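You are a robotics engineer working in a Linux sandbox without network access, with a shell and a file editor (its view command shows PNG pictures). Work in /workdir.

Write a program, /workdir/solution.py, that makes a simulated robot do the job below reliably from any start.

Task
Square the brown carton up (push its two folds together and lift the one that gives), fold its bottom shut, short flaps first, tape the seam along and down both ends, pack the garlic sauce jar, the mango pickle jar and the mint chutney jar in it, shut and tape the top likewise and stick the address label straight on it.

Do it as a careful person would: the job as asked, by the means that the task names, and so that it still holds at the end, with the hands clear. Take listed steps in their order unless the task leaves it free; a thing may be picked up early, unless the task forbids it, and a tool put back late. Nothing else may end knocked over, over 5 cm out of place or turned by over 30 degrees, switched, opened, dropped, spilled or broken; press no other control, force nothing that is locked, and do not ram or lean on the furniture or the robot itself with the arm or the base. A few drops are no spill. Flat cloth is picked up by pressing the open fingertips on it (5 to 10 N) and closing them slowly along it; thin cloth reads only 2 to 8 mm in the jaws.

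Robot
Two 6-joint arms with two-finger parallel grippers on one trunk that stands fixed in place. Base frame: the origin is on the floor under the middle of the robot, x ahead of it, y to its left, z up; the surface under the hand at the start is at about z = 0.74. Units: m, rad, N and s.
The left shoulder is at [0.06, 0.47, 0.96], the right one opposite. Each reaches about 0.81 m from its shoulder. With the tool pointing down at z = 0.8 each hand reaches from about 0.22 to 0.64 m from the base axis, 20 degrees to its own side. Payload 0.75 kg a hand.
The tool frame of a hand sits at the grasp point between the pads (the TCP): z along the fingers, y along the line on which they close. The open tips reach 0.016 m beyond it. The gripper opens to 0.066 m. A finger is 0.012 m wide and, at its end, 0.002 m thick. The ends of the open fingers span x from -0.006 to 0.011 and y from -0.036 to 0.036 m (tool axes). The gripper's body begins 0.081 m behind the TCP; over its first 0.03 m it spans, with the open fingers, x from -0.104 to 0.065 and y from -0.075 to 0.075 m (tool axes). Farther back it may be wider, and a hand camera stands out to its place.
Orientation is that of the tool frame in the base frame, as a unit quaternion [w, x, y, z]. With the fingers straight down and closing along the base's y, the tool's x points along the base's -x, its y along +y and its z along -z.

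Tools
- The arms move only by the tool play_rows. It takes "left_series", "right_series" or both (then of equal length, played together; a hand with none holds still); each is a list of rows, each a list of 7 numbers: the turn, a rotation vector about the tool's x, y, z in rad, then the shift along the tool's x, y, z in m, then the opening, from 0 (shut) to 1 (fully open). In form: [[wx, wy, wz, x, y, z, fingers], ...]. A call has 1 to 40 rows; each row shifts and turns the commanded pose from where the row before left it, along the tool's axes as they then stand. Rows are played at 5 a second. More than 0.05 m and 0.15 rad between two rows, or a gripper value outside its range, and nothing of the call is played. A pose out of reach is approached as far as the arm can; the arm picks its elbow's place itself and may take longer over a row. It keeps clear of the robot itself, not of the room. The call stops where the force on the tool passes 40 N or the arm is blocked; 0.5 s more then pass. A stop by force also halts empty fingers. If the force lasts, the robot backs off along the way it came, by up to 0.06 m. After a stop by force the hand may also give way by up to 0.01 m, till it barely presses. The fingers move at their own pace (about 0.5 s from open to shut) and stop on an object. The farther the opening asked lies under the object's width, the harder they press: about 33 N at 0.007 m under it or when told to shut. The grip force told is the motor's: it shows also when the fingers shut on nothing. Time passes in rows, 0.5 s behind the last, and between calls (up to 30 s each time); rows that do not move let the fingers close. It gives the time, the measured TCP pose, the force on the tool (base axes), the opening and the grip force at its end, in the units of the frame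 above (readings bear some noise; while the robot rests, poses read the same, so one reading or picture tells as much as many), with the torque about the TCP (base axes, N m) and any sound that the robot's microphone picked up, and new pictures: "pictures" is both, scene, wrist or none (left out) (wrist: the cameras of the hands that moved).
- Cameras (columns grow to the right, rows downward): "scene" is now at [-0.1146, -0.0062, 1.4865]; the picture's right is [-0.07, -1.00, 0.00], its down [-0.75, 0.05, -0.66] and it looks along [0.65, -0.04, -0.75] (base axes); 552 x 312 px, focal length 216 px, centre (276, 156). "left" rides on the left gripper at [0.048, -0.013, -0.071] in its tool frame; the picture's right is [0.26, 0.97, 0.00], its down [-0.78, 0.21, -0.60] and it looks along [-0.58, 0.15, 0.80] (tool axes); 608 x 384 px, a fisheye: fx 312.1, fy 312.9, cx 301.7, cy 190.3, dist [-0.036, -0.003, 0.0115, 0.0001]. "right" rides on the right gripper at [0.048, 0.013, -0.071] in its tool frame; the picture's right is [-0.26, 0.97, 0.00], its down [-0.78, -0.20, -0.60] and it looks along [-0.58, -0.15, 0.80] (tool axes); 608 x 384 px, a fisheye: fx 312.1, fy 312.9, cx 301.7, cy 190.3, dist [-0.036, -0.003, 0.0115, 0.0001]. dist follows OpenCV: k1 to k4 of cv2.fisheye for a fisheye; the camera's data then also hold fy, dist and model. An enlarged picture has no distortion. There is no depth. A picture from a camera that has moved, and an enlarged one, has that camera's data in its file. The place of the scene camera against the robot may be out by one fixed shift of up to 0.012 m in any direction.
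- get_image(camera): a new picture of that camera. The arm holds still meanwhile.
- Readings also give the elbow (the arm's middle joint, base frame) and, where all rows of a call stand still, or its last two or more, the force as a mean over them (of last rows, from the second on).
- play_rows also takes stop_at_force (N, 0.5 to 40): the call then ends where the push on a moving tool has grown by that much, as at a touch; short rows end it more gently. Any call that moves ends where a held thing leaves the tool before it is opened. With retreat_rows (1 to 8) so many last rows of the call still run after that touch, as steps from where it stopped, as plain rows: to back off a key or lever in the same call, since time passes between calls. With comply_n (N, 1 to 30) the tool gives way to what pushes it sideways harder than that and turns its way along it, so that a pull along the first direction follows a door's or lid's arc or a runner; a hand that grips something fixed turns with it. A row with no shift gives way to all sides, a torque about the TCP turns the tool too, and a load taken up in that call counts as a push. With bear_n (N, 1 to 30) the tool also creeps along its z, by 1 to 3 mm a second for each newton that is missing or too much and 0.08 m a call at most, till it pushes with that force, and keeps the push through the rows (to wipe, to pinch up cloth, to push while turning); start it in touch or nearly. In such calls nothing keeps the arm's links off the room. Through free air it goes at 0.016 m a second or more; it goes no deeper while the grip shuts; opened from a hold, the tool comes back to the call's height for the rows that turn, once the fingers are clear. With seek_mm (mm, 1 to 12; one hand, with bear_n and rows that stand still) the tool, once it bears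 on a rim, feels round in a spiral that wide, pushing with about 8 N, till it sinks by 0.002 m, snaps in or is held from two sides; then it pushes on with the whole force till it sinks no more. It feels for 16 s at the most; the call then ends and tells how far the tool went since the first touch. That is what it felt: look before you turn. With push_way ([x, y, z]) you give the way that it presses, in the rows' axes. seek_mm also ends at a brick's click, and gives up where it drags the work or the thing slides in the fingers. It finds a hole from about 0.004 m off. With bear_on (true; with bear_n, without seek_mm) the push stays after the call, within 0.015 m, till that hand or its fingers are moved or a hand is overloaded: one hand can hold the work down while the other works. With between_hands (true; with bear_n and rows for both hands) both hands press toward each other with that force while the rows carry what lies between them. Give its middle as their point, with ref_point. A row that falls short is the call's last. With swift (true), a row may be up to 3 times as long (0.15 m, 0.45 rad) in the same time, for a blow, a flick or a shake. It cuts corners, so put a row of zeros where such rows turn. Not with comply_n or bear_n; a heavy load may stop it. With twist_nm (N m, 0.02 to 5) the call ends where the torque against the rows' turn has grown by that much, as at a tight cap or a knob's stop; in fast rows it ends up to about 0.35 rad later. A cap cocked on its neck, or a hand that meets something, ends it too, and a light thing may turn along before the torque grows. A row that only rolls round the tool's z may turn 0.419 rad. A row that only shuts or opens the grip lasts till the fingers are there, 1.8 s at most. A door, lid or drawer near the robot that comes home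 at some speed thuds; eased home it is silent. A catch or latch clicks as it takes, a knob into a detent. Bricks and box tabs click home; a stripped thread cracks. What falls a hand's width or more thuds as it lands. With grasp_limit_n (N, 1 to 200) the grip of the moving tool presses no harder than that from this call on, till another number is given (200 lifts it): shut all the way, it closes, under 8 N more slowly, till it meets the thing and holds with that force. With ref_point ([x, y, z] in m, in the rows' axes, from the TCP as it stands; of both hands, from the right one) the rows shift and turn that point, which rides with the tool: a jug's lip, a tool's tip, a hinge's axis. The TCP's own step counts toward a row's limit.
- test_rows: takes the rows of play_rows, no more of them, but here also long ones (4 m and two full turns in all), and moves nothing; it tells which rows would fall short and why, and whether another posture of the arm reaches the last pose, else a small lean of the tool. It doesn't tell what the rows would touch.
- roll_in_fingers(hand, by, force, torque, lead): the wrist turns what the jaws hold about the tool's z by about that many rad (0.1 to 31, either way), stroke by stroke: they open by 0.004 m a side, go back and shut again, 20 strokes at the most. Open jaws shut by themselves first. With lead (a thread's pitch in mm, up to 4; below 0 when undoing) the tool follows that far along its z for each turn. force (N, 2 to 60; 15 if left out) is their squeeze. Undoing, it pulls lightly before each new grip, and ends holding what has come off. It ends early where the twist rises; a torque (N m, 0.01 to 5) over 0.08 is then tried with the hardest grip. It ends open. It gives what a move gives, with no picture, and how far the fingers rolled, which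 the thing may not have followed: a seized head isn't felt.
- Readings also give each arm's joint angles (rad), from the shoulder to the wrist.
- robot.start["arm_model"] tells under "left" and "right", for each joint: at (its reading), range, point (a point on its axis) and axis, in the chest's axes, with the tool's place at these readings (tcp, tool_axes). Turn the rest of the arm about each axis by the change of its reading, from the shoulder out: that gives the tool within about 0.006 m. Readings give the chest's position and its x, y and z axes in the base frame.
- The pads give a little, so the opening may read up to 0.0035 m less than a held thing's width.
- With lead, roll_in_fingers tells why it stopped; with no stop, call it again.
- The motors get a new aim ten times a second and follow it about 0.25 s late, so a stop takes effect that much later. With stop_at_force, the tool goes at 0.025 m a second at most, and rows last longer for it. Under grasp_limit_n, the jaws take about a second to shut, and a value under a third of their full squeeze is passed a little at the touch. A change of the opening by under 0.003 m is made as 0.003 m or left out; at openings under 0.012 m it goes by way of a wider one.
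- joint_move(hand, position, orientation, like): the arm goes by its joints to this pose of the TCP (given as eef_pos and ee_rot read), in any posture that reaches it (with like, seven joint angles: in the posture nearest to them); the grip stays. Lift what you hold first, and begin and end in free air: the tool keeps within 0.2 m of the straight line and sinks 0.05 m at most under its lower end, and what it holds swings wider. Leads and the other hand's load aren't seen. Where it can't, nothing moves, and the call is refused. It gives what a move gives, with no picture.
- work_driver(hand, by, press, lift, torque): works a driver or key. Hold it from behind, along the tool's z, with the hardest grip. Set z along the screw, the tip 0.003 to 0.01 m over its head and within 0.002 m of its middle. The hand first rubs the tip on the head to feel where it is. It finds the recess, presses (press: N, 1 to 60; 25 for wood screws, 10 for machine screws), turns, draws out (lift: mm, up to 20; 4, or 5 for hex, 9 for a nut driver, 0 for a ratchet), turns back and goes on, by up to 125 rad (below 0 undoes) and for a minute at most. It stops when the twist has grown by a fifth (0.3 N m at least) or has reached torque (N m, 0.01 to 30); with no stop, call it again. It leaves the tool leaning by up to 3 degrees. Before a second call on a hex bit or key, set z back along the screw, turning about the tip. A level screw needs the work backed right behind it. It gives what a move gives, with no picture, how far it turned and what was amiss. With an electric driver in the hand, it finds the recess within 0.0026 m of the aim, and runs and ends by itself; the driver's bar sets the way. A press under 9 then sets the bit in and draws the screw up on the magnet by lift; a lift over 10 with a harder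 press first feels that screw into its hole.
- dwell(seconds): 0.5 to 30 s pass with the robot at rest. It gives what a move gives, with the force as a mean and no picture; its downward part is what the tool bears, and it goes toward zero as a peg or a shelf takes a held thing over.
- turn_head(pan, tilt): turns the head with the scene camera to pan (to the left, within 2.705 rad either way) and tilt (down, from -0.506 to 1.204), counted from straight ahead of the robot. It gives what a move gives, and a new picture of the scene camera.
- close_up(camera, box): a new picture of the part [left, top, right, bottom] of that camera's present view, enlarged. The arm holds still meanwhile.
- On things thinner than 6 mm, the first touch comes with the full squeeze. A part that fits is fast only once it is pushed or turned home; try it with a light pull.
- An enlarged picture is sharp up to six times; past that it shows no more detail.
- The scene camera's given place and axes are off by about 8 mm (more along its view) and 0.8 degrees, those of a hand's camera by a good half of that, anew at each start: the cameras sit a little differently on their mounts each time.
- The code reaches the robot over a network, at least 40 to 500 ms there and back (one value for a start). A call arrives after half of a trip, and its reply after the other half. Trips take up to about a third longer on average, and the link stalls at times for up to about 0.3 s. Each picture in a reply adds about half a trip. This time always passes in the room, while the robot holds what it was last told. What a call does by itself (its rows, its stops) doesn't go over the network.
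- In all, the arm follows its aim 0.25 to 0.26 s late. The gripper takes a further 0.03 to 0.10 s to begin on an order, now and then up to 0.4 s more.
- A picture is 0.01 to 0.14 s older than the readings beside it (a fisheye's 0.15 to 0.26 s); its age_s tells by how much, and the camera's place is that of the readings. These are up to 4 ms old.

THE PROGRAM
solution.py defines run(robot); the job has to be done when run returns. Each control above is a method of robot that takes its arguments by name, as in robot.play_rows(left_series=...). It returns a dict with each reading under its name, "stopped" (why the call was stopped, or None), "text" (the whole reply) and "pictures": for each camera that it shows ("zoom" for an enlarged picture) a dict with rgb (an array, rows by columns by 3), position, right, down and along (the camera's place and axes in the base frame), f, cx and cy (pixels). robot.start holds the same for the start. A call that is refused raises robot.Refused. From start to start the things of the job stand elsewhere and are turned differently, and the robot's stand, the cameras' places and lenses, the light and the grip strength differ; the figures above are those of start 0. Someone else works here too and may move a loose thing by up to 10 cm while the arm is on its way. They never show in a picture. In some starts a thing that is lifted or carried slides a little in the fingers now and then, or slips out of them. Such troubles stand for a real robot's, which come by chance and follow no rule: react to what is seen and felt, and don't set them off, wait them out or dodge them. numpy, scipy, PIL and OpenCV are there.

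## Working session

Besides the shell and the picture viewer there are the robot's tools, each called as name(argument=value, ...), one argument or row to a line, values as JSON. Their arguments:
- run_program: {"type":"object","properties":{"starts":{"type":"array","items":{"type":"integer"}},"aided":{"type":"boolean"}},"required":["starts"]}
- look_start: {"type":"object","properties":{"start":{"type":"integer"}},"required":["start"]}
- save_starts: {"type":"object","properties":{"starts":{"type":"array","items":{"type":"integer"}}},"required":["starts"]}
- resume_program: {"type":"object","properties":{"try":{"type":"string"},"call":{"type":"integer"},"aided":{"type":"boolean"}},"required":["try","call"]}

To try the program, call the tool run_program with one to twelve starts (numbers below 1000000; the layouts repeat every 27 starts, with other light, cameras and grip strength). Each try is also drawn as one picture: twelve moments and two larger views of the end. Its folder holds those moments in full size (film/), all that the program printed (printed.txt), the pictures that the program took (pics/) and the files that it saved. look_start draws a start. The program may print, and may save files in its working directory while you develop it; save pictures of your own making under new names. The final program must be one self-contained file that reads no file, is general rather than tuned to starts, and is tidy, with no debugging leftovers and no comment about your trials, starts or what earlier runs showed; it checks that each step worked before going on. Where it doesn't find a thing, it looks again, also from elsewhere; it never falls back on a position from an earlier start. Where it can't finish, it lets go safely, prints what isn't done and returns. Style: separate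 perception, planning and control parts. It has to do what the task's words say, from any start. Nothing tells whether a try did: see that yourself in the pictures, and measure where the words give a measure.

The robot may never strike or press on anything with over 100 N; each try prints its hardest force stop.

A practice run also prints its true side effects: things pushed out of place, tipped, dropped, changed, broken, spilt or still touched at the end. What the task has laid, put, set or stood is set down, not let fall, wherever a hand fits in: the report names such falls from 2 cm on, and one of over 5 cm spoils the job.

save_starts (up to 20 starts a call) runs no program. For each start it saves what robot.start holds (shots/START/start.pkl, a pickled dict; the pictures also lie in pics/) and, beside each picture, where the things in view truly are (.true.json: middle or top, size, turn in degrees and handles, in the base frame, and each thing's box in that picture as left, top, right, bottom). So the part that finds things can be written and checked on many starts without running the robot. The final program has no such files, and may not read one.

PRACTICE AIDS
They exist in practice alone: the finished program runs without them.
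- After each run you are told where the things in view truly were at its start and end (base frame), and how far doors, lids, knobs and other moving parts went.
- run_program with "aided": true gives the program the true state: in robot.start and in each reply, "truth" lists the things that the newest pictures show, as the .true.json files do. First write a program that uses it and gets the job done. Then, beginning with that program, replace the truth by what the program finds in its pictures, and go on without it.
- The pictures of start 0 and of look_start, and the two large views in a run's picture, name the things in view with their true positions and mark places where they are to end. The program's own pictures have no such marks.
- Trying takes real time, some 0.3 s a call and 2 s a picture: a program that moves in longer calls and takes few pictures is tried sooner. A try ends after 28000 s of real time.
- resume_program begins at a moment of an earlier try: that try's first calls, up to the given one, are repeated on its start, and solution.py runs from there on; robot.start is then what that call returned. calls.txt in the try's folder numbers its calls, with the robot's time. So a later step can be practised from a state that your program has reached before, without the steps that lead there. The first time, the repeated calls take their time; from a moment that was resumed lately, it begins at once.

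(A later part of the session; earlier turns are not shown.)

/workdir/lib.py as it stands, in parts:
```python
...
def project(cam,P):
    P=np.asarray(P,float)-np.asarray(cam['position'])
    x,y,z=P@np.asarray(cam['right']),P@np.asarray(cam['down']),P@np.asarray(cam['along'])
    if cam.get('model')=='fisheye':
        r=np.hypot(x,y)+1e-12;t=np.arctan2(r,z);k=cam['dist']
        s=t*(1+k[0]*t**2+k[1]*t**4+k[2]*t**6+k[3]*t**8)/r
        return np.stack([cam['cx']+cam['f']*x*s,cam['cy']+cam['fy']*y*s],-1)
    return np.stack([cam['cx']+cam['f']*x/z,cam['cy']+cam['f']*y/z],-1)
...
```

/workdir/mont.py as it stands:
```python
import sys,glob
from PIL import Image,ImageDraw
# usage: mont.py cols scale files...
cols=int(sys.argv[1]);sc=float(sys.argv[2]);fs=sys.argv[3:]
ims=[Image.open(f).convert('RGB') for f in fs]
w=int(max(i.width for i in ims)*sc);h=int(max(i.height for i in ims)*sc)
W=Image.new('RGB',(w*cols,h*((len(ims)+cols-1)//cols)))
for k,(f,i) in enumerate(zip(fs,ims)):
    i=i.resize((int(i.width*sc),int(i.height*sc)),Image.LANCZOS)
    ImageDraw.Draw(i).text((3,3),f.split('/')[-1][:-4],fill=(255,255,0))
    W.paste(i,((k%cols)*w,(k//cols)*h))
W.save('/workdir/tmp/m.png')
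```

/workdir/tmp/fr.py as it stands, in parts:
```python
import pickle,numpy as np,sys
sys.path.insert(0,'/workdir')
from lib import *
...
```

```bash
mkdir -p /workdir/src; cd /workdir/src; cat > a_geometry.py <<'E'
import cv2
import numpy as np
from scipy.optimize import least_squares
from scipy.spatial.transform import Rotation

# ======================================================================
# Geometry
# ======================================================================

X, Y, Z = np.eye(3)
HANDS = ("left", "right")


class Trouble(Exception):
    """A step could not be done."""


def unit(v):
    v = np.asarray(v, float)
    return v / np.linalg.norm(v)


def level(v):
    """The horizontal unit vector under v."""
    return unit([v[0], v[1], 0.0])


def rot(axis, degrees):
    return Rotation.from_rotvec(unit(axis) * np.radians(degrees)).as_matrix()


def rot_exp(v):
    return Rotation.from_rotvec(np.asarray(v, float)).as_matrix()


def rot_log(R):
    return Rotation.from_matrix(R).as_rotvec()


def heading(degrees):
    return rot(Z, degrees) @ X


def yaw_of(v):
    return float(np.degrees(np.arctan2(v[1], v[0])))


def pose(p, R):
    T = np.eye(4)
    T[:3, :3], T[:3, 3] = R, p
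    return T


def axes(z, y=None, x=None):
    """Tool axes with the fingers along z, and y or x as near as can be to the one given."""
    z = unit(z)
    if y is None:
        y = np.cross(z, x)
    y = np.asarray(y, float)
    y = unit(y - z * (y @ z))
    return np.column_stack([np.cross(y, z), y, z])


def lean(toward, degrees):
    """A finger direction that points down and, by this angle, toward a level direction."""
    t = np.radians(degrees)
    return np.asarray(toward) * np.sin(t) - Z * np.cos(t)


def put(spot, point, R):
    """The tool pose with axes R that brings a spot of the tool to a point of the room."""
    return pose(np.asarray(point) - R @ np.asarray(spot, float), R)


def apply(T, p):
    return np.asarray(p, float) @ T[:3, :3].T + T[:3, 3]


def shifted(T, d):
    return pose(T[:3, 3] + d, T[:3, :3])


def turned(T, R, about):
    return pose(about + R @ (T[:3, 3] - about), R @ T[:3, :3])


def blend(A, B, t):
    turn = rot_log(A[:3, :3].T @ B[:3, :3])
    return pose(A[:3, 3] + (B[:3, 3] - A[:3, 3]) * t, A[:3, :3] @ rot_exp(turn * t))


def apart(A, B):
    """Distance and angle between two poses."""
    return np.linalg.norm(B[:3, 3] - A[:3, 3]), np.linalg.norm(rot_log(A[:3, :3].T @ B[:3, :3]))


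# ======================================================================
# Arm model
# ======================================================================

SHOULDER = {"left": np.array([0.06, 0.47, 0.96]), "right": np.array([0.06, -0.47, 0.96])}
MIRROR = {"left": -1.0, "right": 1.0}
UPPER_ARM, FOREARM, HAND_LENGTH, ELBOW_SET = 0.3059, 0.300, 0.1997, np.arctan2(0.06, 0.3)
JOINT_LOW = np.array([-3.054, -1.815, 0.035, -3.054, -1.8326, -3.054])
JOINT_HIGH = np.array([3.054, 1.2217, 3.106, 3.054, 2.199, 3.054])
JAW = 0.066
TIP = 0.016


def _rz(a):
    c, s = np.cos(a), np.sin(a)
    return np.array([[c, -s, 0], [s, c, 0], [0, 0, 1]])


def _ry(a):
    c, s = np.cos(a), np.sin(a)
    return np.array([[c, 0, s], [0, 1, 0], [-s, 0, c]])


def links(hand, q):
    """Elbow, wrist and tool pose at the joint angles q."""
    m = MIRROR[hand]
    waist = _rz(m * q[0])
    elbow = SHOULDER[hand] + waist @ _ry(q[1] + ELBOW_SET)[:, 2] * UPPER_ARM
    fore = waist @ _ry(q[1] + q[2])
    wrist = elbow + fore[:, 2] * FOREARM
    R = fore @ _rz(m * q[3]) @ _ry(q[4]) @ _rz(m * q[5])
    return elbow, wrist, pose(wrist + R[:, 2] * HAND_LENGTH, R)


def forward(hand, q):
    return links(hand, q)[2]


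def postures(hand, T):
    """The joint angles that reach a pose: wrist bent forward first, then backward."""
    m = MIRROR[hand]
    d = T[:3, 3] - T[:3, 2] * HAND_LENGTH - SHOULDER[hand]
    reach = np.linalg.norm(d)
    if not 0.12 < reach < UPPER_ARM + FOREARM - 0.002:
        return []
    waist, pitch = np.arctan2(d[1], d[0]), np.arctan2(np.hypot(d[0], d[1]), d[2])
    upper = pitch - np.arccos((UPPER_ARM**2 + reach**2 - FOREARM**2) / (2 * UPPER_ARM * reach))
    fore = pitch + np.arccos((FOREARM**2 + reach**2 - UPPER_ARM**2) / (2 * FOREARM * reach))
    M = (_rz(waist) @ _ry(fore)).T @ T[:3, :3]
    return [np.array([m * waist, upper - ELBOW_SET, fore - upper + ELBOW_SET,
                      m * np.arctan2(s * M[1, 2], s * M[0, 2]), s * np.arccos(np.clip(M[2, 2], -1, 1)),
                      m * np.arctan2(s * M[2, 1], -s * M[2, 0])]) for s in (1, -1)]


def inverse(hand, T, near):
    """The joint angles for a pose that follow on from the angles near, or None."""
    found = postures(hand, T)
    for q in found:
        q[[3, 5]] += 2 * np.pi * np.round((near - q)[[3, 5]] / (2 * np.pi))
    return min(found, key=lambda q: np.abs(q - near).sum(), default=None)


def within_limits(q, margin=0.03):
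    return q is not None and (q > JOINT_LOW + margin).all() and (q < JOINT_HIGH - margin).all()


def joint_lag(hand, q):
    """How far the soft joints rest from their command: the sag, and half the friction band."""
    m = MIRROR[hand]
    elbow, wrist, T = links(hand, q)
    out = _rz(m * q[0])[:, 0]
    upper, fore, tool = (elbow - SHOULDER[hand]) @ out, (wrist - elbow) @ out, T[:3, 2] @ out
    frame = _rz(m * q[0]) @ _ry(q[1] + q[2])
    weight = np.cross(T[:3, 2], -Z)
    sag = [0.0, 2 + 66 * upper + 42 * fore + 4 * tool, 4.0,
           6 * m * weight @ frame[:, 2], 6 * weight @ (frame @ _rz(m * q[3]))[:, 1], 0.0]
    band = [3.0, 10.4 + 28 * upper + 15.7 * fore, 7.5, 3.3, 4.6, 3.4]
    return np.array(sag) * 1e-3, np.array(band) * 1e-3
E
cat > b_control.py <<'E'
from a_geometry import *

# ======================================================================
# Control
# ======================================================================

ROW_SHIFT, ROW_TURN, ROWS_PER_CALL = 0.049, 0.147, 40


class Arm:
    """What one arm has been told, where it is meant to be, and the state of its joints' friction."""

    def __init__(self, hand):
        self.hand = hand
        self.command = None
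        self.aim = None
        self.way = np.zeros(6)
        self.trim = np.zeros(6)
        self.opening = 1.0

    def command_for(self, q):
        """The pose to command so that the joints come to rest at q."""
        self.way = np.clip(self.way + (q - self.aim) / 0.002, -1, 1)
        self.aim = q
        sag, band = joint_lag(self.hand, q)
        wanted = q - sag + self.way * band - self.trim
        return forward(self.hand, np.clip(wanted, JOINT_LOW + 0.005, JOINT_HIGH - 0.005))


class Arms:
    """Moves both arms along joint paths and makes up for their sag and friction."""

    def __init__(self, robot):
        self.robot = robot
        self.reading = robot.start
        self.arm = {h: Arm(h) for h in HANDS}
        self.halted = None
        for h in HANDS:
            self.arm[h].opening = min(1.0, self.gap(h) / JAW)
            self.anchor(h)

    # ---- readings

    def take(self, reply):
        if "left_eef_pos" in reply:
            self.reading = reply
        return reply

    def joints(self, hand):
        return np.array(self.reading[hand + "_joint angles"])[[0, 1, 3, 4, 5, 6]]

    def pose(self, hand):
        w, x, y, z = self.reading[hand + "_ee_rot"]
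        return pose(self.reading[hand + "_eef_pos"], Rotation.from_quat([x, y, z, w]).as_matrix())

    def aim(self, hand):
        return forward(hand, self.arm[hand].aim)

    def miss(self, hand):
        """From where the tool is meant to be to where it is."""
        return self.pose(hand)[:3, 3] - self.aim(hand)[:3, 3]

    def gap(self, hand):
        return self.reading[hand + "_finger_gap"]

    # ---- motion

    def anchor(self, hand):
        """Make the arm's commanded pose known again by sending it to where it is."""
        T = self.pose(hand)
        x, y, z, w = Rotation.from_matrix(T[:3, :3]).as_quat()
        self.take(self.robot.joint_move(hand=hand, position=T[:3, 3].tolist(), orientation=[w, x, y, z],
                                        like=self.reading[hand + "_joint angles"]))
        self._restart(hand, T)

    def _restart(self, hand, command):
        arm = self.arm[hand]
        arm.command, arm.aim, arm.way = command, self.joints(hand), np.zeros(6)

    def play(self, paths, **options):
        """Play lists of (joint angles, opening), one for each moving hand. False if the arms were halted."""
        rows = {h: [] for h in paths}
        for i in range(max(map(len, paths.values()))):
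            steps = {h: path[min(i, len(path) - 1)] for h, path in paths.items()}
            goals = {h: self.arm[h].command_for(q) for h, (q, _) in steps.items()}
            spans = [apart(self.arm[h].command, T) for h, T in goals.items()]
            parts = int(max(max(d / ROW_SHIFT, a / ROW_TURN) for d, a in spans)) + 1
            for h, goal in goals.items():
                arm = self.arm[h]
                arm.opening = float(np.clip(steps[h][1], 0, 1))
                for k in range(parts):
                    T = blend(arm.command, goal, 1 / (parts - k))
                    D = np.linalg.inv(arm.command) @ T
                    rows[h].append([*rot_log(D[:3, :3]).tolist(), *D[:3, 3].tolist(), arm.opening])
                    arm.command = T
        self.halted = None
        for i in range(0, len(next(iter(rows.values()))), ROWS_PER_CALL):
            series = {h + "_series": r[i:i + ROWS_PER_CALL] for h, r in rows.items()}
            reply = self.take(self.robot.play_rows(**series, **options))
            if reply["stopped"] or "out of reach" in reply["text"]:
                self.halted = reply["stopped"] or "out of reach"
                for h in paths:
                    self.anchor(h)
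                return False
        return True

    def solve(self, hand, poses):
        """The joint path through these poses from the arm's present aim."""
        q, path = self.arm[hand].aim, []
        for T in poses:
            q = inverse(hand, T, q)
            if not within_limits(q, 0.0):
                raise Trouble(f"the {hand} hand cannot reach {T[:3, 3].round(3)}")
            path.append(q)
        return path

    def follow(self, left=None, right=None, grips=None, **options):
        """Lead the hands through lists of poses, a row for each; grips holds an opening or a list of them."""
        paths = {}
        for h, poses in zip(HANDS, (left, right)):
            grip = (grips or {}).get(h)
            if poses is None and grip is None:
                continue
            qs = self.solve(h, poses) if poses is not None else [self.arm[h].aim]
            grip = self.arm[h].opening if grip is None else grip
            paths[h] = list(zip(qs, np.broadcast_to(grip, len(qs))))
        return self.play(paths, **options)

    def move(self, left=None, right=None, speed=0.2, grips=None, **options):
        """Move the hands along straight lines, so that they arrive together."""
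        goals = {h: T for h, T in zip(HANDS, (left, right)) if T is not None}
        spans = [apart(self.aim(h), T) for h, T in goals.items()]
        n = int(max(max(d * 5 / speed, a / 0.13) for d, a in spans)) + 1
        lines = {h: [blend(self.aim(h), T, (i + 1) / n) for i in range(n)] for h, T in goals.items()}
        return self.follow(**lines, grips=grips, **options)

    def swing(self, left=None, right=None, grips=None):
        """Move the arms by their joints, through lists of joint angles."""
        paths = {}
        for h, stops in zip(HANDS, (left, right)):
            if stops is None:
                continue
            q, path = self.arm[h].aim, []
            for goal in stops:
                samples = [forward(h, q + (goal - q) * t) for t in np.linspace(0, 1, 11)]
                pace = max(max(d / 0.04, a / 0.13) for d, a in map(apart, samples, samples[1:])) * 10
                n = int(max(pace, np.abs(goal - q).max() / 0.2)) + 1
                path += [q + (goal - q) * (i + 1) / n for i in range(n)]
                q = goal
            paths[h] = [(q, (grips or {}).get(h, self.arm[h].opening)) for q in path]
        return self.play(paths)

    def grip(self, left=None, right=None, **options):
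        wanted = {h: g for h, g in zip(HANDS, (left, right)) if g is not None}
        return self.play({h: [(self.arm[h].aim, g)] for h, g in wanted.items()}, **options)

    def settle(self, *hands, within=0.001, tries=4):
        """Correct hands that are in free air until they stand where they are meant to."""
        for _ in range(tries):
            off = [h for h in hands if np.linalg.norm(self.miss(h)) > within]
            if not off:
                return
            for h in off:
                arm = self.arm[h]
                error = self.joints(h) - arm.aim
                wrong = np.abs(error) > [0.0008, 0.0008, 0.0012, 0.003, 0.002, 0.006]
                back = wrong & (error * arm.way > 0)
                arm.trim += np.where(wrong, error, 0) * np.where(back, 0.5, 1.0)
                arm.way = np.where(wrong, -np.sign(error), arm.way)
            self.play({h: [(self.arm[h].aim, self.arm[h].opening)] for h in off})
E
cd ..; cat > dev.py <<'E'
import sys,time,pickle
sys.path.insert(0,'/workdir/src')
from b_control import *
from lib import project,ray,hit
np.set_printoptions(precision=4,suppress=True,linewidth=170)
class Dev(Arms):
    def __init__(s,robot,state=None):
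        s.truth={};s.scene=robot.start.get('pictures',{}).get('scene');s.take(robot.start);s.ncall=0
        if state is None: Arms.__init__(s,robot)
        else:
            s.robot=robot;s.halted=None;d=pickle.load(open(state,'rb'));s.arm=d['arm'];s.scene=d['scene'];s.truth={**d['truth'],**s.truth};s.mem=d.get('mem')
    def take(s,r):
        for t in r.get('truth') or []: s.truth[t['name']]=t
        if 'left_eef_pos' in r: s.reading=r
        return r
    def save(s,name,**mem):
        pickle.dump(dict(arm=s.arm,scene={k:v for k,v in s.scene.items() if k!='rgb'},truth=s.truth,mem=mem),open(name+'.pkl','wb'));print('saved',name,'t',s.reading['time_s'])
    def play(s,paths,**kw):
        ok=Arms.play(s,paths,**kw)
        if not ok:print('HALTED',s.halted[:150])
        return ok
    def zoom(s,P,half=0.25):
        c=s.scene;u,v=project(c,P);w=half*c['f']/np.linalg.norm(np.asarray(P)-c['position']);h=w*312/552
        return s.take(s.robot.close_up(camera='scene',box=[float(max(0,u-w)),float(max(0,v-h)),float(min(552,u+w)),float(min(312,v+h))]))
    def pic(s,cam): return s.take(s.robot.get_image(camera=cam))['pictures'][cam]
    def sq(s):
        for t in s.reading.get('truth') or []:
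            if t['name'] in('brown carton left wall','brown carton right wall'):return t['now']
            if t['name']=='brown carton back wall':return 180-t['now']
        return -1
    def st(s,tag='',hands=HANDS):
        T=s.reading.get('truth') or []
        D={''.join(w[0] for w in t['name'].split()[2:4]):t['now'] for t in T if 'now' in t and 'flap' in t['name']}
        c=[t for t in T if t['name']=='brown carton']
        print(tag,'sq=%g'%s.sq(),' '.join('%s=%g'%(k,v) for k,v in sorted(D.items()) if abs(v)>1),*['C%s y%g t%g'%(t['centre'],t['yaw'],t['tilt']) for t in c],*['%s e%s F%s'%(h[0],np.round(s.miss(h)*1e3).astype(int),np.round(s.reading[h+'_wrist_force']).astype(int)) for h in hands])
    def cframe(s):
        c=s.truth['brown carton'];C=np.array(c['centre']);C[2]=0.74;u=heading(c['yaw']);return C,u,np.cross(Z,u)
    def goto(s,left=None,right=None,grips=None):
        return s.swing(**{h:[postures(h,T)[0]] for h,T in zip(HANDS,(left,right)) if T is not None},grips=grips)
E
cat > solution.py <<'E'
import sys
sys.path.insert(0,'/workdir')
from dev import *
def run(robot):
    b=Dev(robot)
    C,u,a=b.cframe()
    A=C-0.105*u;F=C+0.245*u
    RL=axes(lean(u,20),y=-u);RR=axes(lean(-u,20),y=-u)
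    SL=[0.002,0.033,TIP];SR=[0.002,-0.033,TIP]
    L=lambda d,z:put(SL,A+d*u+z*Z,RL);R=lambda d,z:put(SR,F-d*u+z*Z,RR)
    b.goto(L(-0.02,0.15),R(-0.02,0.15));b.st('above')
    b.move(L(-0.02,0.02),R(-0.02,0.02));b.st('down')
    for i in range(3):
        b.settle('left','right',tries=1);b.st('settle')
    b.move(L(-0.02,-0.008),R(-0.02,-0.008),speed=0.04);b.st('touch')
    zl=apply(b.pose('left'),SL)[2]-0.74;zr=apply(b.pose('right'),SR)[2]-0.74;print(zl,zr)
    b.move(L(-0.02,zl+0.003),R(-0.02,zr+0.008),speed=0.04);b.st('up')
    for i in range(3):
        b.settle('left','right',tries=1,within=0.0006);b.st('settle')
    b.pic('left');b.pic('right')
    for d in (-0.01,0,0.01):
        b.move(L(d,zl+0.003),R(d,zr+0.008),speed=0.03);b.st('in %g'%d)
    b.pic('left');b.pic('right')
    for d,z in ((0.015,0.015),(0.02,0.02),(0.025,0.025),(0.03,0.03),(0.035,0.035)):
        b.move(L(d,zl+0.003),R(d,zr+z),speed=0.03);b.st('in %g'%d)
        if b.sq()>5 or b.halted:break
    b.zoom(C+0.07*u,0.3);b.pic('left');b.pic('right')
E
```

```text
(no output)
```

run_program(
  starts=[0],
  aided=true,
)

```text
start 0: the program ran to its end; ended at 23 s after 26 calls; force stops 1, the hardest at 40 N; side effects: carton is still touched; picture: runs/019_start0/film.png
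truly, at the start (base frame, m): brown carton middle [0.442, -0.068, 0.742], turned -69.0 degrees; garlic sauce jar middle [0.42, 0.348, 0.782], turned -90.0 degrees; brown carton inside top [0.401, -0.085, 0.813], turned -69.0 degrees; mango pickle jar middle [0.42, 0.268, 0.782], turned -90.0 degrees; mint chutney jar middle [0.42, 0.188, 0.782], turned -90.0 degrees; address label middle [0.56, 0.224, 0.815], turned -101.0 degrees; brown carton left bottom flap middle [0.353, -0.066, 0.748], turned to 0.0 degrees (shut 90.0, open 0.0); brown carton front bottom flap middle [0.362, -0.1, 0.742], turned to 0.0 degrees (shut 90.0, open 0.0); brown carton left wall middle [0.429, -0.036, 0.748], turned to 2.0 degrees (shut 90.0, open 0.0); brown carton left top flap middle [0.506, -0.006, 0.748], turned to 0.0 degrees (shut 90.0, open 0.0); brown carton front top flap middle [0.523, -0.037, 0.742], turned to 0.0 degrees (shut 90.0, open 0.0); brown carton back bottom flap middle [0.413, -0.23, 0.751], turned to 0.0 degrees (shut 90.0, open 0.0); brown carton back wall middle [0.493, -0.199, 0.751], turned to 178.0 degrees (shut 90.0, open 0.0); preserves board middle [0.42, 0.268, 0.744], turned -90.0 degrees; brown carton back top flap middle [0.574, -0.167, 0.751], turned to 0.0 degrees (shut 90.0, open 0.0); label feeder middle [0.592, 0.217, 0.777], turned -101.0 degrees
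truly, at the end (base frame, m): brown carton middle [0.448, -0.075, 0.742], turned -69.0 degrees; garlic sauce jar middle [0.42, 0.348, 0.782], turned -90.0 degrees; brown carton inside top [0.406, -0.091, 0.813], turned -69.0 degrees; mango pickle jar middle [0.42, 0.268, 0.782], turned -90.0 degrees; mint chutney jar middle [0.42, 0.188, 0.782], turned -90.0 degrees; address label middle [0.56, 0.224, 0.815], turned -101.0 degrees; brown carton left wall middle [0.436, -0.042, 0.748], turned to 2.0 degrees (shut 90.0, open 0.0); brown carton back wall middle [0.498, -0.206, 0.751], turned to 178.0 degrees (shut 90.0, open 0.0); brown carton left top flap middle [0.513, -0.013, 0.748], turned to 0.0 degrees (shut 90.0, open 0.0); brown carton left bottom flap middle [0.359, -0.071, 0.748], turned to 0.0 degrees (shut 90.0, open 0.0); brown carton front top flap middle [0.529, -0.044, 0.742], turned to 0.0 degrees (shut 90.0, open 0.0); brown carton front bottom flap middle [0.367, -0.105, 0.742], turned to 0.0 degrees (shut 90.0, open 0.0); brown carton back top flap middle [0.578, -0.175, 0.751], turned to 0.0 degrees (shut 90.0, open 0.0); brown carton back bottom flap middle [0.417, -0.236, 0.751], turned to 0.0 degrees (shut 90.0, open 0.0); red tape gun middle [0.477, -0.486, 0.769], turned 16.0 degrees; preserves board middle [0.42, 0.268, 0.744], turned -90.0 degrees
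truly, parts that move: brown carton left bottom flap turns from 90 (shut) to 0 (open) degrees: 0 at the start, 0 to 0 on the way, 0 at the end; brown carton front bottom flap turns from 90 (shut) to 0 (open) degrees: 0 at the start, 0 to 0 on the way, 0 at the end; brown carton left wall turns from 90 (shut) to 0 (open) degrees: 2 at the start, 2 to 2 on the way, 2 at the end; brown carton left top flap turns from 90 (shut) to 0 (open) degrees: 0 at the start, 0 to 0 on the way, 0 at the end; brown carton front top flap turns from 90 (shut) to 0 (open) degrees: 0 at the start, 0 to 0 on the way, 0 at the end; brown carton back bottom flap turns from 90 (shut) to 0 (open) degrees: 0 at the start, 0 to 0 on the way, 0 at the end; brown carton back wall turns from 90 (shut) to 0 (open) degrees: 178 at the start, 178 to 178 on the way, 178 at the end; brown carton back top flap turns from 90 (shut) to 0 (open) degrees: 0 at the start, 0 to 0 on the way, 0 at the end
above sq=2  C[0.442, -0.068, 0.742] y-69 t0 l e[1 0 2] F[-12  14  -1] r e[ 1  0 -1] F[6 2 5]
down sq=2  C[0.442, -0.068, 0.742] y-69 t0 l e[0 0 1] F[ 3 -4  4] r e[2 0 1] F[5 1 4]
settle sq=2  C[0.442, -0.068, 0.742] y-69 t0 l e[-1  0 -1] F[ 4 -4  4] r e[-2  2 -2] F[20  4 -6]
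settle sq=2  C[0.442, -0.068, 0.742] y-69 t0 l e[-1  0 -1] F[ 3 -3  4] r e[-1  0  1] F[-5  0 -7]
settle sq=2  C[0.442, -0.068, 0.742] y-69 t0 l e[ 0 -1  2] F[ 12 -15  -6] r e[ 0 -1  1] F[-3  0  3]
touch sq=2  C[0.442, -0.068, 0.742] y-69 t0 l e[-1  0  9] F[-9 12 16] r e[ 0 -1  5] F[-23  -5  10]
0.0007945191975701205 -0.0033344618348133404
up sq=2  C[0.442, -0.068, 0.742] y-69 t0 l e[-2  2  1] F[ 7 -6 -8] r e[ 3 -1  4] F[15  4 -7]
settle sq=2  C[0.442, -0.068, 0.742] y-69 t0 l e[ 1 -1  1] F[-12  13   3] r e[0 0 3] F[3 0 4]
settle sq=2  C[0.442, -0.068, 0.742] y-69 t0 l e[3 1 0] F[ 3 -4  4] r e[-2  0  0] F[6 0 4]
settle sq=2  C[0.442, -0.068, 0.742] y-69 t0 l e[-1 -1  0] F[ 12 -14  -7] r e[-3 -1 -3] F[-16  -4   4]
in -0.01 sq=2  C[0.442, -0.068, 0.742] y-69 t0 l e[-2  0 -1] F[-12  15   2] r e[-2 -2 -5] F[21  4 -7]
in 0 sq=2  C[0.442, -0.068, 0.742] y-69 t0 l e[-2 -1 -2] F[-12  16   3] r e[-2 -1 -3] F[20  5 -7]
in 0.01 sq=2  C[0.445, -0.071, 0.742] y-69 t0 l e[-1  4 -3] F[-18  25   6] r e[  4 -11  -3] F[21 -2 -8]
in 0.015 sq=2  C[0.447, -0.073, 0.744] y-69 t1 l e[-1  8 -3] F[-19  30   9] r e[  7 -17  -3] F[21 -6 -8]
HALTED stopped in row 2 (left hand): the force on the tool passed its limit at 40 N (the readings are from after the stop); the commanded pose is now the mea
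in 0.02 sq=2  C[0.448, -0.075, 0.742] y-69 t0 l e[0 0 0] F[-2  1  9] r e[0 0 1] F[0 0 3]
```

```bash
cd /workdir; cat last.sh; ls runs/019_start0/pics | grep png; ./last.sh 2 1.0 '(left|right)'; python3 -c "
from PIL import Image; print(Image.open('/workdir/tmp/m.png').size)"
```

```text
#!/bin/bash
# last.sh cols scale [pattern] : montage of the newest run's pictures
d=$(ls -d /workdir/runs/* | sort | tail -1)
python3 /workdir/mont.py $1 $2 $(ls $d/pics/*.png | grep -v /000_ | grep -E "${3:-.}")
000_left.png
000_right.png
000_scene.png
015_left.png
016_right.png
021_left.png
022_right.png
028_zoom.png
029_left.png
030_right.png
(1216, 1152)
```

View /workdir/tmp/m.png

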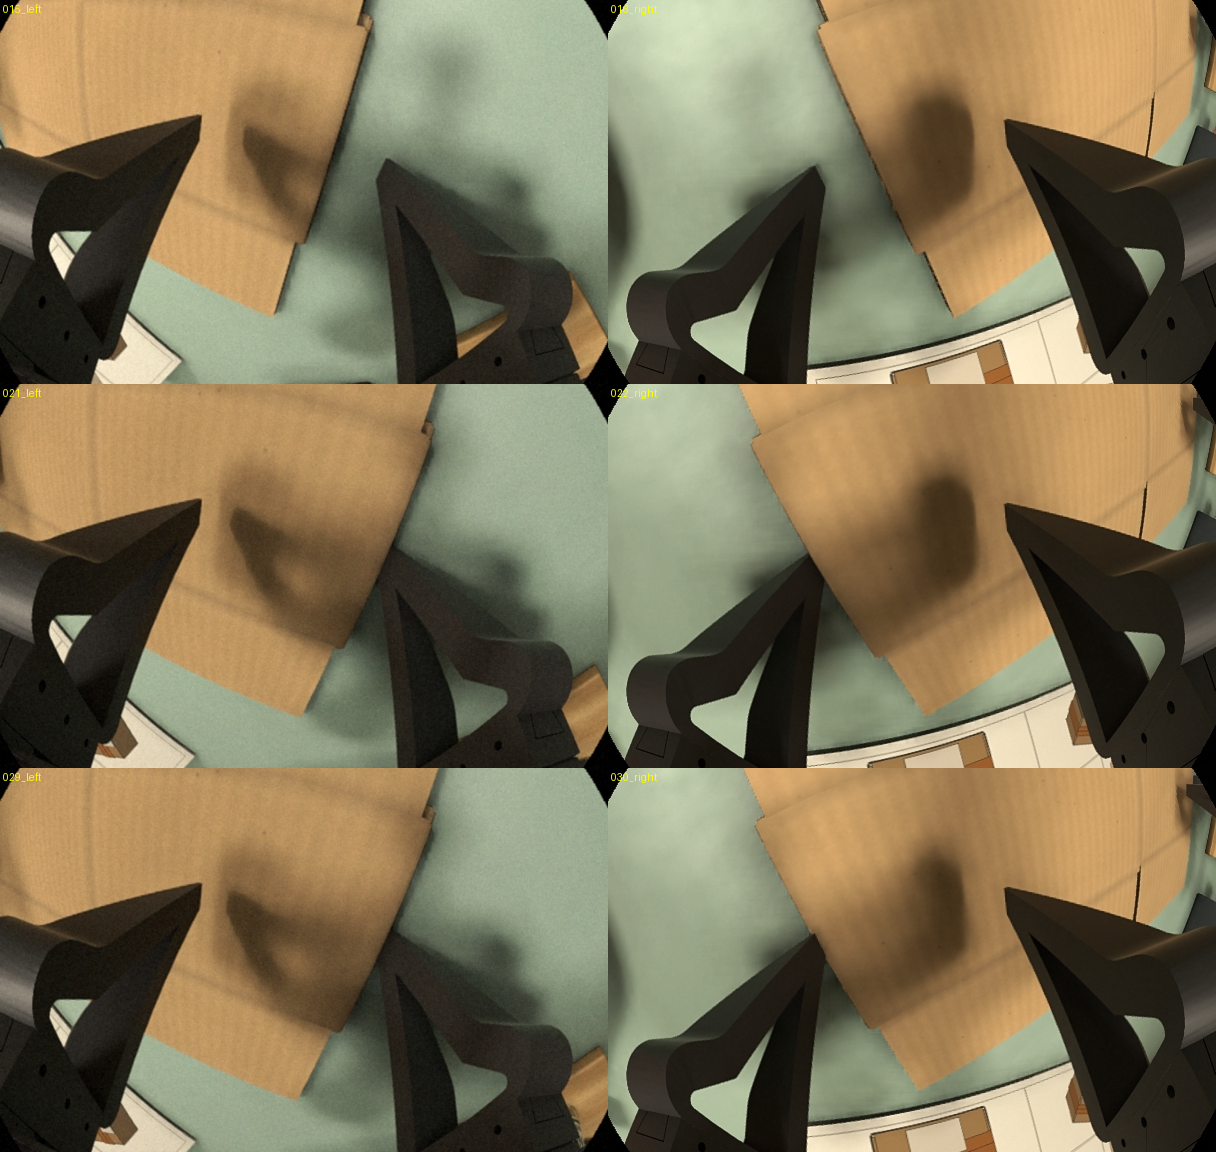

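```bash
cd /workdir
cat > solution.py <<'E'
import sys
sys.path.insert(0,'/workdir')
from dev import *
def run(robot):
    b=Dev(robot)
    T={'left':pose([0.42,0.1,0.9],axes(lean(-Y,20),y=Y)),'right':pose([0.5,-0.3,0.9],axes(lean(Y,20),y=Y))}
    b.goto(**T)
    q={h:inverse(h,b.arm[h].command,b.arm[h].aim) for h in HANDS}
    log=[]
    def raw(d):
        a={}
        for h in HANDS:
            q[h]=q[h]+d[h];Tn=forward(h,q[h]);D=np.linalg.inv(b.arm[h].command)@Tn;b.arm[h].command=Tn
            a[h+'_series']=[[*rot_log(D[:3,:3]).tolist(),*D[:3,3].tolist(),1]]
        b.take(robot.play_rows(**a))
        log.append({h:(q[h].copy(),b.joints(h),b.pose(h)) for h in HANDS})
    E=np.eye(6)
    for jl,jr,st in ((1,1,0.005),(2,2,0.003),(4,0,0.002)):
        for s in [3]*3+[1]*3+[-1]*12+[1]*12+[-7,7,-7,7]:
            raw({'left':E[jl]*st*s,'right':E[jr]*st*s})
    pickle.dump(log,open('log.pkl','wb'))
E
```

```text
(no output)
```

run_program(
  starts=[0],
  aided=true,
)

```text
start 0: the program ran to its end; ended at 93 s after 105 calls; force stops 0; side effects: none; picture: runs/020_start0/film.png
truly, at the start (base frame, m): brown carton middle [0.442, -0.068, 0.742], turned -69.0 degrees; garlic sauce jar middle [0.42, 0.348, 0.782], turned -90.0 degrees; brown carton inside top [0.401, -0.085, 0.813], turned -69.0 degrees; mango pickle jar middle [0.42, 0.268, 0.782], turned -90.0 degrees; mint chutney jar middle [0.42, 0.188, 0.782], turned -90.0 degrees; address label middle [0.56, 0.224, 0.815], turned -101.0 degrees; brown carton left bottom flap middle [0.353, -0.066, 0.748], turned to 0.0 degrees (shut 90.0, open 0.0); brown carton front bottom flap middle [0.362, -0.1, 0.742], turned to 0.0 degrees (shut 90.0, open 0.0); brown carton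 left wall middle [0.429, -0.036, 0.748], turned to 2.0 degrees (shut 90.0, open 0.0); brown carton left top flap middle [0.506, -0.006, 0.748], turned to 0.0 degrees (shut 90.0, open 0.0); brown carton front top flap middle [0.523, -0.037, 0.742], turned to 0.0 degrees (shut 90.0, open 0.0); brown carton back bottom flap middle [0.413, -0.23, 0.751], turned to 0.0 degrees (shut 90.0, open 0.0); brown carton back wall middle [0.493, -0.199, 0.751], turned to 178.0 degrees (shut 90.0, open 0.0); preserves board middle [0.42, 0.268, 0.744], turned -90.0 degrees; brown carton back top flap middle [0.574, -0.167, 0.751], turned to 0.0 degrees (shut 90.0, open 0.0); label feeder middle [0.592, 0.217, 0.777], turned -101.0 degrees
truly, at the end (base frame, m): brown carton middle [0.442, -0.068, 0.742], turned -69.0 degrees; garlic sauce jar middle [0.42, 0.348, 0.782], turned -90.0 degrees; brown carton inside top [0.401, -0.085, 0.813], turned -69.0 degrees; mango pickle jar middle [0.42, 0.268, 0.782], turned -90.0 degrees; mint chutney jar middle [0.42, 0.188, 0.782], turned -90.0 degrees; address label middle [0.56, 0.224, 0.815], turned -101.0 degrees; brown carton back wall middle [0.493, -0.199, 0.751], turned to 178.0 degrees (shut 90.0, open 0.0); brown carton back bottom flap middle [0.413, -0.23, 0.751], turned to 0.0 degrees (shut 90.0, open 0.0); brown carton left wall middle [0.429, -0.036, 0.748], turned to 2.0 degrees (shut 90.0, open 0.0); brown carton left top flap middle [0.506, -0.006, 0.748], turned to 0.0 degrees (shut 90.0, open 0.0); preserves board middle [0.42, 0.268, 0.744], turned -90.0 degrees; brown carton back top flap middle [0.574, -0.167, 0.751], turned to 0.0 degrees (shut 90.0, open 0.0); red tape gun middle [0.477, -0.486, 0.769], turned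 16.0 degrees; brown carton left bottom flap middle [0.353, -0.066, 0.748], turned to 0.0 degrees (shut 90.0, open 0.0); brown carton front top flap middle [0.523, -0.037, 0.742], turned to 0.0 degrees (shut 90.0, open 0.0); label feeder middle [0.592, 0.217, 0.777], turned -101.0 degrees
truly, parts that move: brown carton left bottom flap turns from 90 (shut) to 0 (open) degrees: 0 at the start, 0 to 0 on the way, 0 at the end; brown carton front bottom flap turns from 90 (shut) to 0 (open) degrees: 0 at the start, 0 to 0 on the way, 0 at the end; brown carton left wall turns from 90 (shut) to 0 (open) degrees: 2 at the start, 2 to 2 on the way, 2 at the end; brown carton left top flap turns from 90 (shut) to 0 (open) degrees: 0 at the start, 0 to 0 on the way, 0 at the end; brown carton front top flap turns from 90 (shut) to 0 (open) degrees: 0 at the start, 0 to 0 on the way, 0 at the end; brown carton back bottom flap turns from 90 (shut) to 0 (open) degrees: 0 at the start, 0 to 0 on the way, 0 at the end; brown carton back wall turns from 90 (shut) to 0 (open) degrees: 178 at the start, 178 to 178 on the way, 178 at the end; brown carton back top flap turns from 90 (shut) to 0 (open) degrees: 0 at the start, 0 to 0 on the way, 0 at the end
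```

```bash
cd /workdir; cat > tmp/h.py <<'E'
import pickle,sys,glob
sys.path.insert(0,'/workdir')
from dev import *
L=pickle.load(open(sorted(glob.glob('runs/*/log.pkl'))[-1],'rb'))
for k,(jl,jr) in enumerate(((1,1),(2,2),(4,0))):
    S=L[k*34:(k+1)*34]
    for h,j in(('left',jl),('right',jr)):
        c=np.array([s[h][0] for s in S]);m=np.array([s[h][1] for s in S])
        print(h,j,'cmd',' '.join('%3d'%round(v) for v in (c[:,j]-c[0,j])*1e3))
        print(h,j,'mea',' '.join('%3d'%round(v) for v in (m[:,j]-c[0,j])*1e3))
        print('   others range',np.round(np.ptp(m,axis=0)*1e3))
E
python3 tmp/h.py
```

```text
left 1 cmd   0  15  30  35  40  45  40  35  30  25  20  15  10   5   0  -5 -10 -15 -10  -5   0   5  10  15  20  25  30  35  40  45  10  45  10  45
left 1 mea   5  21  39  40  46  53  53  53  53  53  53  53  53  47  39  39  32  26  25  25  25  25  25  25  25  26  37  39  46  51  53  53  53  56
   others range [ 2. 51.  5.  8. 12. 10.]
right 1 cmd   0  15  30  35  40  45  40  35  30  25  20  15  10   5   0  -5 -10 -15 -10  -5   0   5  10  15  20  25  30  35  40  45  10  45  10  45
right 1 mea  31  31  37  40  42  49  51  51  51  51  51  51  51  51  49  45  38  33  33  31  31  31  31  31  31  31  35  38  45  54  54  54  56  56
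   others range [ 5. 25.  6.  5. 13.  5.]
left 2 cmd   0   9  18  21  24  27  24  21  18  15  12   9   6   3   0  -3  -6  -9  -6  -3   0   3   6   9  12  15  18  21  24  27   6  27   6  27
left 2 mea   4   7  18  26  26  30  30  30  28  23  20  18  18  14   7   4   2   0  -1  -1  -1  -1  -1   4   9  11  14  16  20  25  23  21  18  21
   others range [ 3.  3. 31.  6. 16.  7.]
right 2 cmd   0   9  18  21  24  27  24  21  18  15  12   9   6   3   0  -3  -6  -9  -6  -3   0   3   6   9  12  15  18  21  24  27   6  27   6  27
right 2 mea  -4   5  17  20  20  22  24  22  22  19  13  12  12  10   8   3  -2  -7  -9  -9  -9  -4   0   1   3  10  12  15  17  22  10  19  12  12
   others range [ 2.  7. 33.  5. 11.  5.]
left 4 cmd   0   6  12  14  16  18  16  14  12  10   8   6   4   2   0  -2  -4  -6  -4  -2   0   2   4   6   8  10  12  14  16  18   4  18   4  18
left 4 mea  -5   0   9   9  11  11  11  11  11  14  14  12  12  12   0   0   0   0  -3  -5  -7  -7  -7  -5   0   0  14  14  14  14  11  11   9   9
   others range [ 2.  2. 12.  6. 21. 11.]
right 0 cmd   0   6  12  14  16  18  16  14  12  10   8   6   4   2   0  -2  -4  -6  -4  -2   0   2   4   6   8  10  12  14  16  18   4  18   4  18
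right 0 mea  -1   0   6   7  11  13  14  14  13  11   7   6   4   2   2   0  -3  -5  -5  -5  -3  -1   2   4   6   7   9  11  13  14   6  14   6  13
   others range [19.  2. 12.  3.  7.  4.]
```

```bash
cd /workdir; cat > tmp/h.py <<'E'
import pickle,sys,glob
sys.path.insert(0,'/workdir')
from dev import *
L=pickle.load(open(sorted(glob.glob('runs/*/log.pkl'))[-1],'rb'))
for k,(jl,jr) in enumerate(((1,1),(2,2),(4,0))):
    S=L[k*34:(k+1)*34]
    for h,j in(('left',jl),('right',jr)):
        c=np.array([forward(h,s[h][0])[:3,3] for s in S]);m=np.array([s[h][2][:3,3] for s in S])
        d=unit(c[5]-c[0])
        print(h,j,'cmd',' '.join('%4.1f'%v for v in (c-c[0])@d*1e3))
        print(h,j,'mea',' '.join('%4.1f'%v for v in (m-c[0])@d*1e3))
        if k!=1:
          for jj in (3,4,5):print('    j',jj,' '.join('%4d'%round((s[h][1][jj]-s[h][0][jj])*1e3) for s in S))
E
python3 tmp/h.py
```

```text
left 1 cmd  0.0  7.8 15.6 18.2 20.8 23.5 20.8 18.2 15.6 13.0 10.4  7.8  5.2  2.6  0.0 -2.6 -5.2 -7.8 -5.2 -2.6  0.0  2.6  5.2  7.8 10.4 13.0 15.6 18.2 20.8 23.5  5.2 23.5  5.2 23.5
left 1 mea  6.2 14.2 23.0 24.0 26.6 29.7 29.7 29.6 29.3 29.1 28.8 28.6 28.5 26.0 22.6 22.5 19.0 15.8 15.6 15.4 15.4 15.4 15.3 15.6 15.7 16.4 22.7 23.3 26.3 29.3 31.0 30.4 29.8 31.2
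    j 3   -7   -2   -2   -2   -2   -2   -2   -2   -4   -2   -2   -2   -4   -4   -4   -2   -2   -2   -2   -2   -2   -2   -2    0    0    0   -2   -2    0    1   -2    0   -2    0
    j 4    4    4    4    4    4    4    4    4    3    3    3    3    6    3    1    1    1    3   -1   -1   -1   -1   -1    3    3   -6   -3   -3   -3   -6    6   -1    4    1
    j 5    4    1   -1   -1   -1   -1   -1   -3    4    2    2    2    4    4    2    2    1    1    1    1   -1   -1   -3   -3   -3   -6   -5   -6   -5   -3    1   -5   -3   -3
right 1 cmd  0.0  7.1 14.1 16.5 18.8 21.2 18.8 16.5 14.1 11.8  9.4  7.1  4.7  2.4  0.0 -2.4 -4.7 -7.1 -4.7 -2.4  0.0  2.4  4.7  7.1  9.4 11.8 14.1 16.5 18.8 21.2  4.7 21.2  4.7 21.2
right 1 mea 13.4 13.6 16.4 18.6 19.3 23.6 24.2 24.6 24.6 24.6 24.6 24.1 23.8 23.6 23.6 21.1 17.9 15.2 14.7 14.8 14.5 14.4 14.4 14.5 14.7 14.9 16.6 18.5 21.8 26.2 26.1 26.1 26.7 26.5
    j 3   -4   -4   -2   -2   -2   -4   -4   -6   -6   -6   -6   -2   -1   -1   -1   -1   -1   -2   -2   -6   -6   -6   -6   -6   -6   -4   -1   -2   -4   -4   -2   -2   -2   -1
    j 4   -2   -2    3    5    2    0    0    3    3    3    5   -2    2    2    5    5    5    7    5    9    9    3    2    2    2    0    0   -2   -2   -4    3   -4   -2   -2
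    j 5    1    0   -2   -2   -2   -2   -2   -2   -2   -2   -2   -2   -2   -2   -2   -2   -2   -2   -2    1    1    1    1    1    1    0   -2   -2   -2   -2   -4    1    1    0
left 2 cmd  0.0  4.0  7.9  9.2 10.6 11.9 10.6  9.2  7.9  6.6  5.3  4.0  2.6  1.3  0.0 -1.3 -2.6 -4.0 -2.6 -1.3  0.0  1.3  2.6  4.0  5.3  6.6  7.9  9.2 10.6 11.9  2.6 11.9  2.6 11.9
left 2 mea  5.7  7.0 12.1 16.5 16.7 17.7 18.4 18.9 18.5 16.8 14.9 14.0 13.7 12.9 10.2  8.5  8.1  7.5  7.1  6.6  6.6  7.1  7.1  9.4 11.1 11.5 13.7 14.2 16.0 17.9 17.0 17.0 14.9 17.0
right 2 cmd  0.0  3.8  7.6  8.9 10.2 11.5 10.2  8.9  7.6  6.4  5.1  3.8  2.5  1.3  0.0 -1.3 -2.5 -3.8 -2.5 -1.3  0.0  1.3  2.5  3.8  5.1  6.4  7.6  8.9 10.2 11.5  2.5 11.5  2.5 11.5
right 2 mea  2.1  6.8 11.3 13.0 13.2 14.5 14.7 15.0 14.8 13.4 12.1 11.2 11.1 10.5  9.9  8.2  5.8  4.1  3.8  3.7  3.2  4.5  5.8  7.3  8.3 10.9 11.2 12.7 13.6 16.1 11.3 14.9 12.1 12.5
left 4 cmd  0.0  1.2  2.4  2.8  3.2  3.6  3.2  2.8  2.4  2.0  1.6  1.2  0.8  0.4  0.0 -0.4 -0.8 -1.2 -0.8 -0.4  0.0  0.4  0.8  1.2  1.6  2.0  2.4  2.8  3.2  3.6  0.8  3.6  0.8  3.6
left 4 mea  1.2  2.6  4.2  4.3  4.6  4.8  5.0  5.1  5.2  5.8  5.7  5.3  5.2  5.1  2.6  2.7  3.0  3.0  2.8  4.2  4.5  4.7  4.8  4.9  6.4  6.4  9.1  8.9  8.8  8.6  8.0  7.9  7.4  7.3
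    j 3   -6   -2   -2   -2   -2   -2   -2   -2   -2   -2   -2    0    0    0    0    0    0    0    0    0    0    0   -6   -6    0    0    0    0   -2   -2   -4   -4   -4   -2
    j 4   -5   -6   -3   -5   -5   -7   -5   -3   -1    4    6    6    8   10    0    2    4    6    1   -3   -7   -9  -11  -11   -8  -10    2    0   -2   -4    7   -7    5   -9
    j 5    1    1    1    1    1    1    1    1    1    1    1   -3   -3   -3    1    1    1    1    1    1    1    1    4    4   -5   -5   -1   -1   -1   -1    6    6    6   -3
right 0 cmd  0.0  2.8  5.5  6.4  7.4  8.3  7.4  6.4  5.5  4.6  3.7  2.8  1.8  0.9  0.0 -0.9 -1.8 -2.8 -1.8 -0.9  0.0  0.9  1.8  2.8  3.7  4.6  5.5  6.4  7.4  8.3  1.8  8.3  1.8  8.3
right 0 mea -1.5 -0.1  2.3  3.3  4.8  5.9  6.2  6.2  5.6  4.8  2.9  2.6  1.4  0.4  0.4 -0.1 -1.8 -2.2 -2.2 -2.2 -1.4 -0.6  1.1  1.8  2.4  3.8  4.2  5.1  6.1  6.7  2.6  6.5  2.4  5.9
    j 3   -4   -4   -4   -4   -2   -2   -2   -2   -2   -2   -2   -2   -2   -2   -2   -2   -2   -2   -2   -2   -2   -2   -2   -2   -2   -2   -2   -1   -1   -1   -2   -1   -2   -1
    j 4    5    5    5    5    5    5    5    5    5    5    5    0    0    0    0    0    0   -2   -2   -2   -2   -2   -2   -2   -2   -2   -2   -2   -2   -2   -2   -2   -2    0
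    j 5    0   -2   -4   -2   -2   -2   -2   -2   -2   -2   -4   -4   -4   -4   -4   -4   -4   -4   -4   -4   -4   -4   -2   -2   -2    0    0    0   -2   -2   -2   -2   -2   -2
```

```bash
cd /workdir
python3 - <<'E'
import re
s=open('src/b_control.py').read()
i=s.index('    def settle(')
s=s[:i]+'''    def settle(self, hand, back=0.01 * Z, within=0.0015, along=None, tries=4):
        """Bring a hand in free air to its aim: learn what it misses by, draw back and come again."""
        arm, goal = self.arm[hand], self.aim(hand)
        for _ in range(tries):
            miss = self.miss(hand)
            if (np.linalg.norm(miss) if along is None else abs(miss @ along)) < within:
                return True
            arm.trim += 0.7 * (self.joints(hand) - arm.aim)
            self.follow(**{hand: [shifted(goal, back * k) for k in (1, 0.4, 0)]})
        return False
'''
open('src/b_control.py','w').write(s)
E
cat > solution.py <<'E'
import sys
sys.path.insert(0,'/workdir')
from dev import *
def run(robot):
    b=Dev(robot)
    C,u,a=b.cframe()
    A=C-0.105*u;F=C+0.245*u
    RL=lambda t:axes(lean(u,t),x=-u);RR=lambda t:axes(lean(-u,t),y=-u)
    SL=[-0.006,0,TIP];SR=[0.0,-0.033,TIP]
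    L=lambda d,z,t=12:put(SL,A+d*u+z*Z,RL(t));R=lambda d,z,t=20:put(SR,F-d*u+z*Z,RR(t))
    b.goto(L(-0.012,0.15),R(-0.015,0.15),grips={'left':0.4})
    b.move(L(-0.012,0.02),R(-0.015,0.02));b.st('down')
    b.move(L(-0.012,-0.004),R(-0.015,-0.008),speed=0.04);b.st('touch')
    zl=apply(b.pose('left'),SL)[2]-0.74;zr=apply(b.pose('right'),SR)[2]-0.74;print(zl,zr)
    b.move(left=L(-0.012,zl-0.002),right=R(-0.015,zr+0.02),speed=0.1)
    b.move(right=R(-0.012,zr+0.009),speed=0.03);b.st('h')
    b.settle('right',along=Z,within=0.001);b.st('settled')
    for d,z in ((0.0,0.009),(0.015,0.009),(0.025,0.015),(0.032,0.02),(0.04,0.025),(0.05,0.03),(0.06,0.03)):
        b.move(right=R(d,zr+z),speed=0.03)
        b.st('in %g d=%.4f'%(d,np.linalg.norm(apply(b.pose('left'),SL)-apply(b.pose('right'),SR))))
        if d==0.015:b.pic('left');b.pic('right')
        if b.sq()>5 or b.halted:break
    b.zoom(C+0.07*u,0.3);b.pic('left');b.pic('right')
    b.save('popped',C=C,u=u,zl=zl,zr=zr)
E
```

```text
(no output)
```

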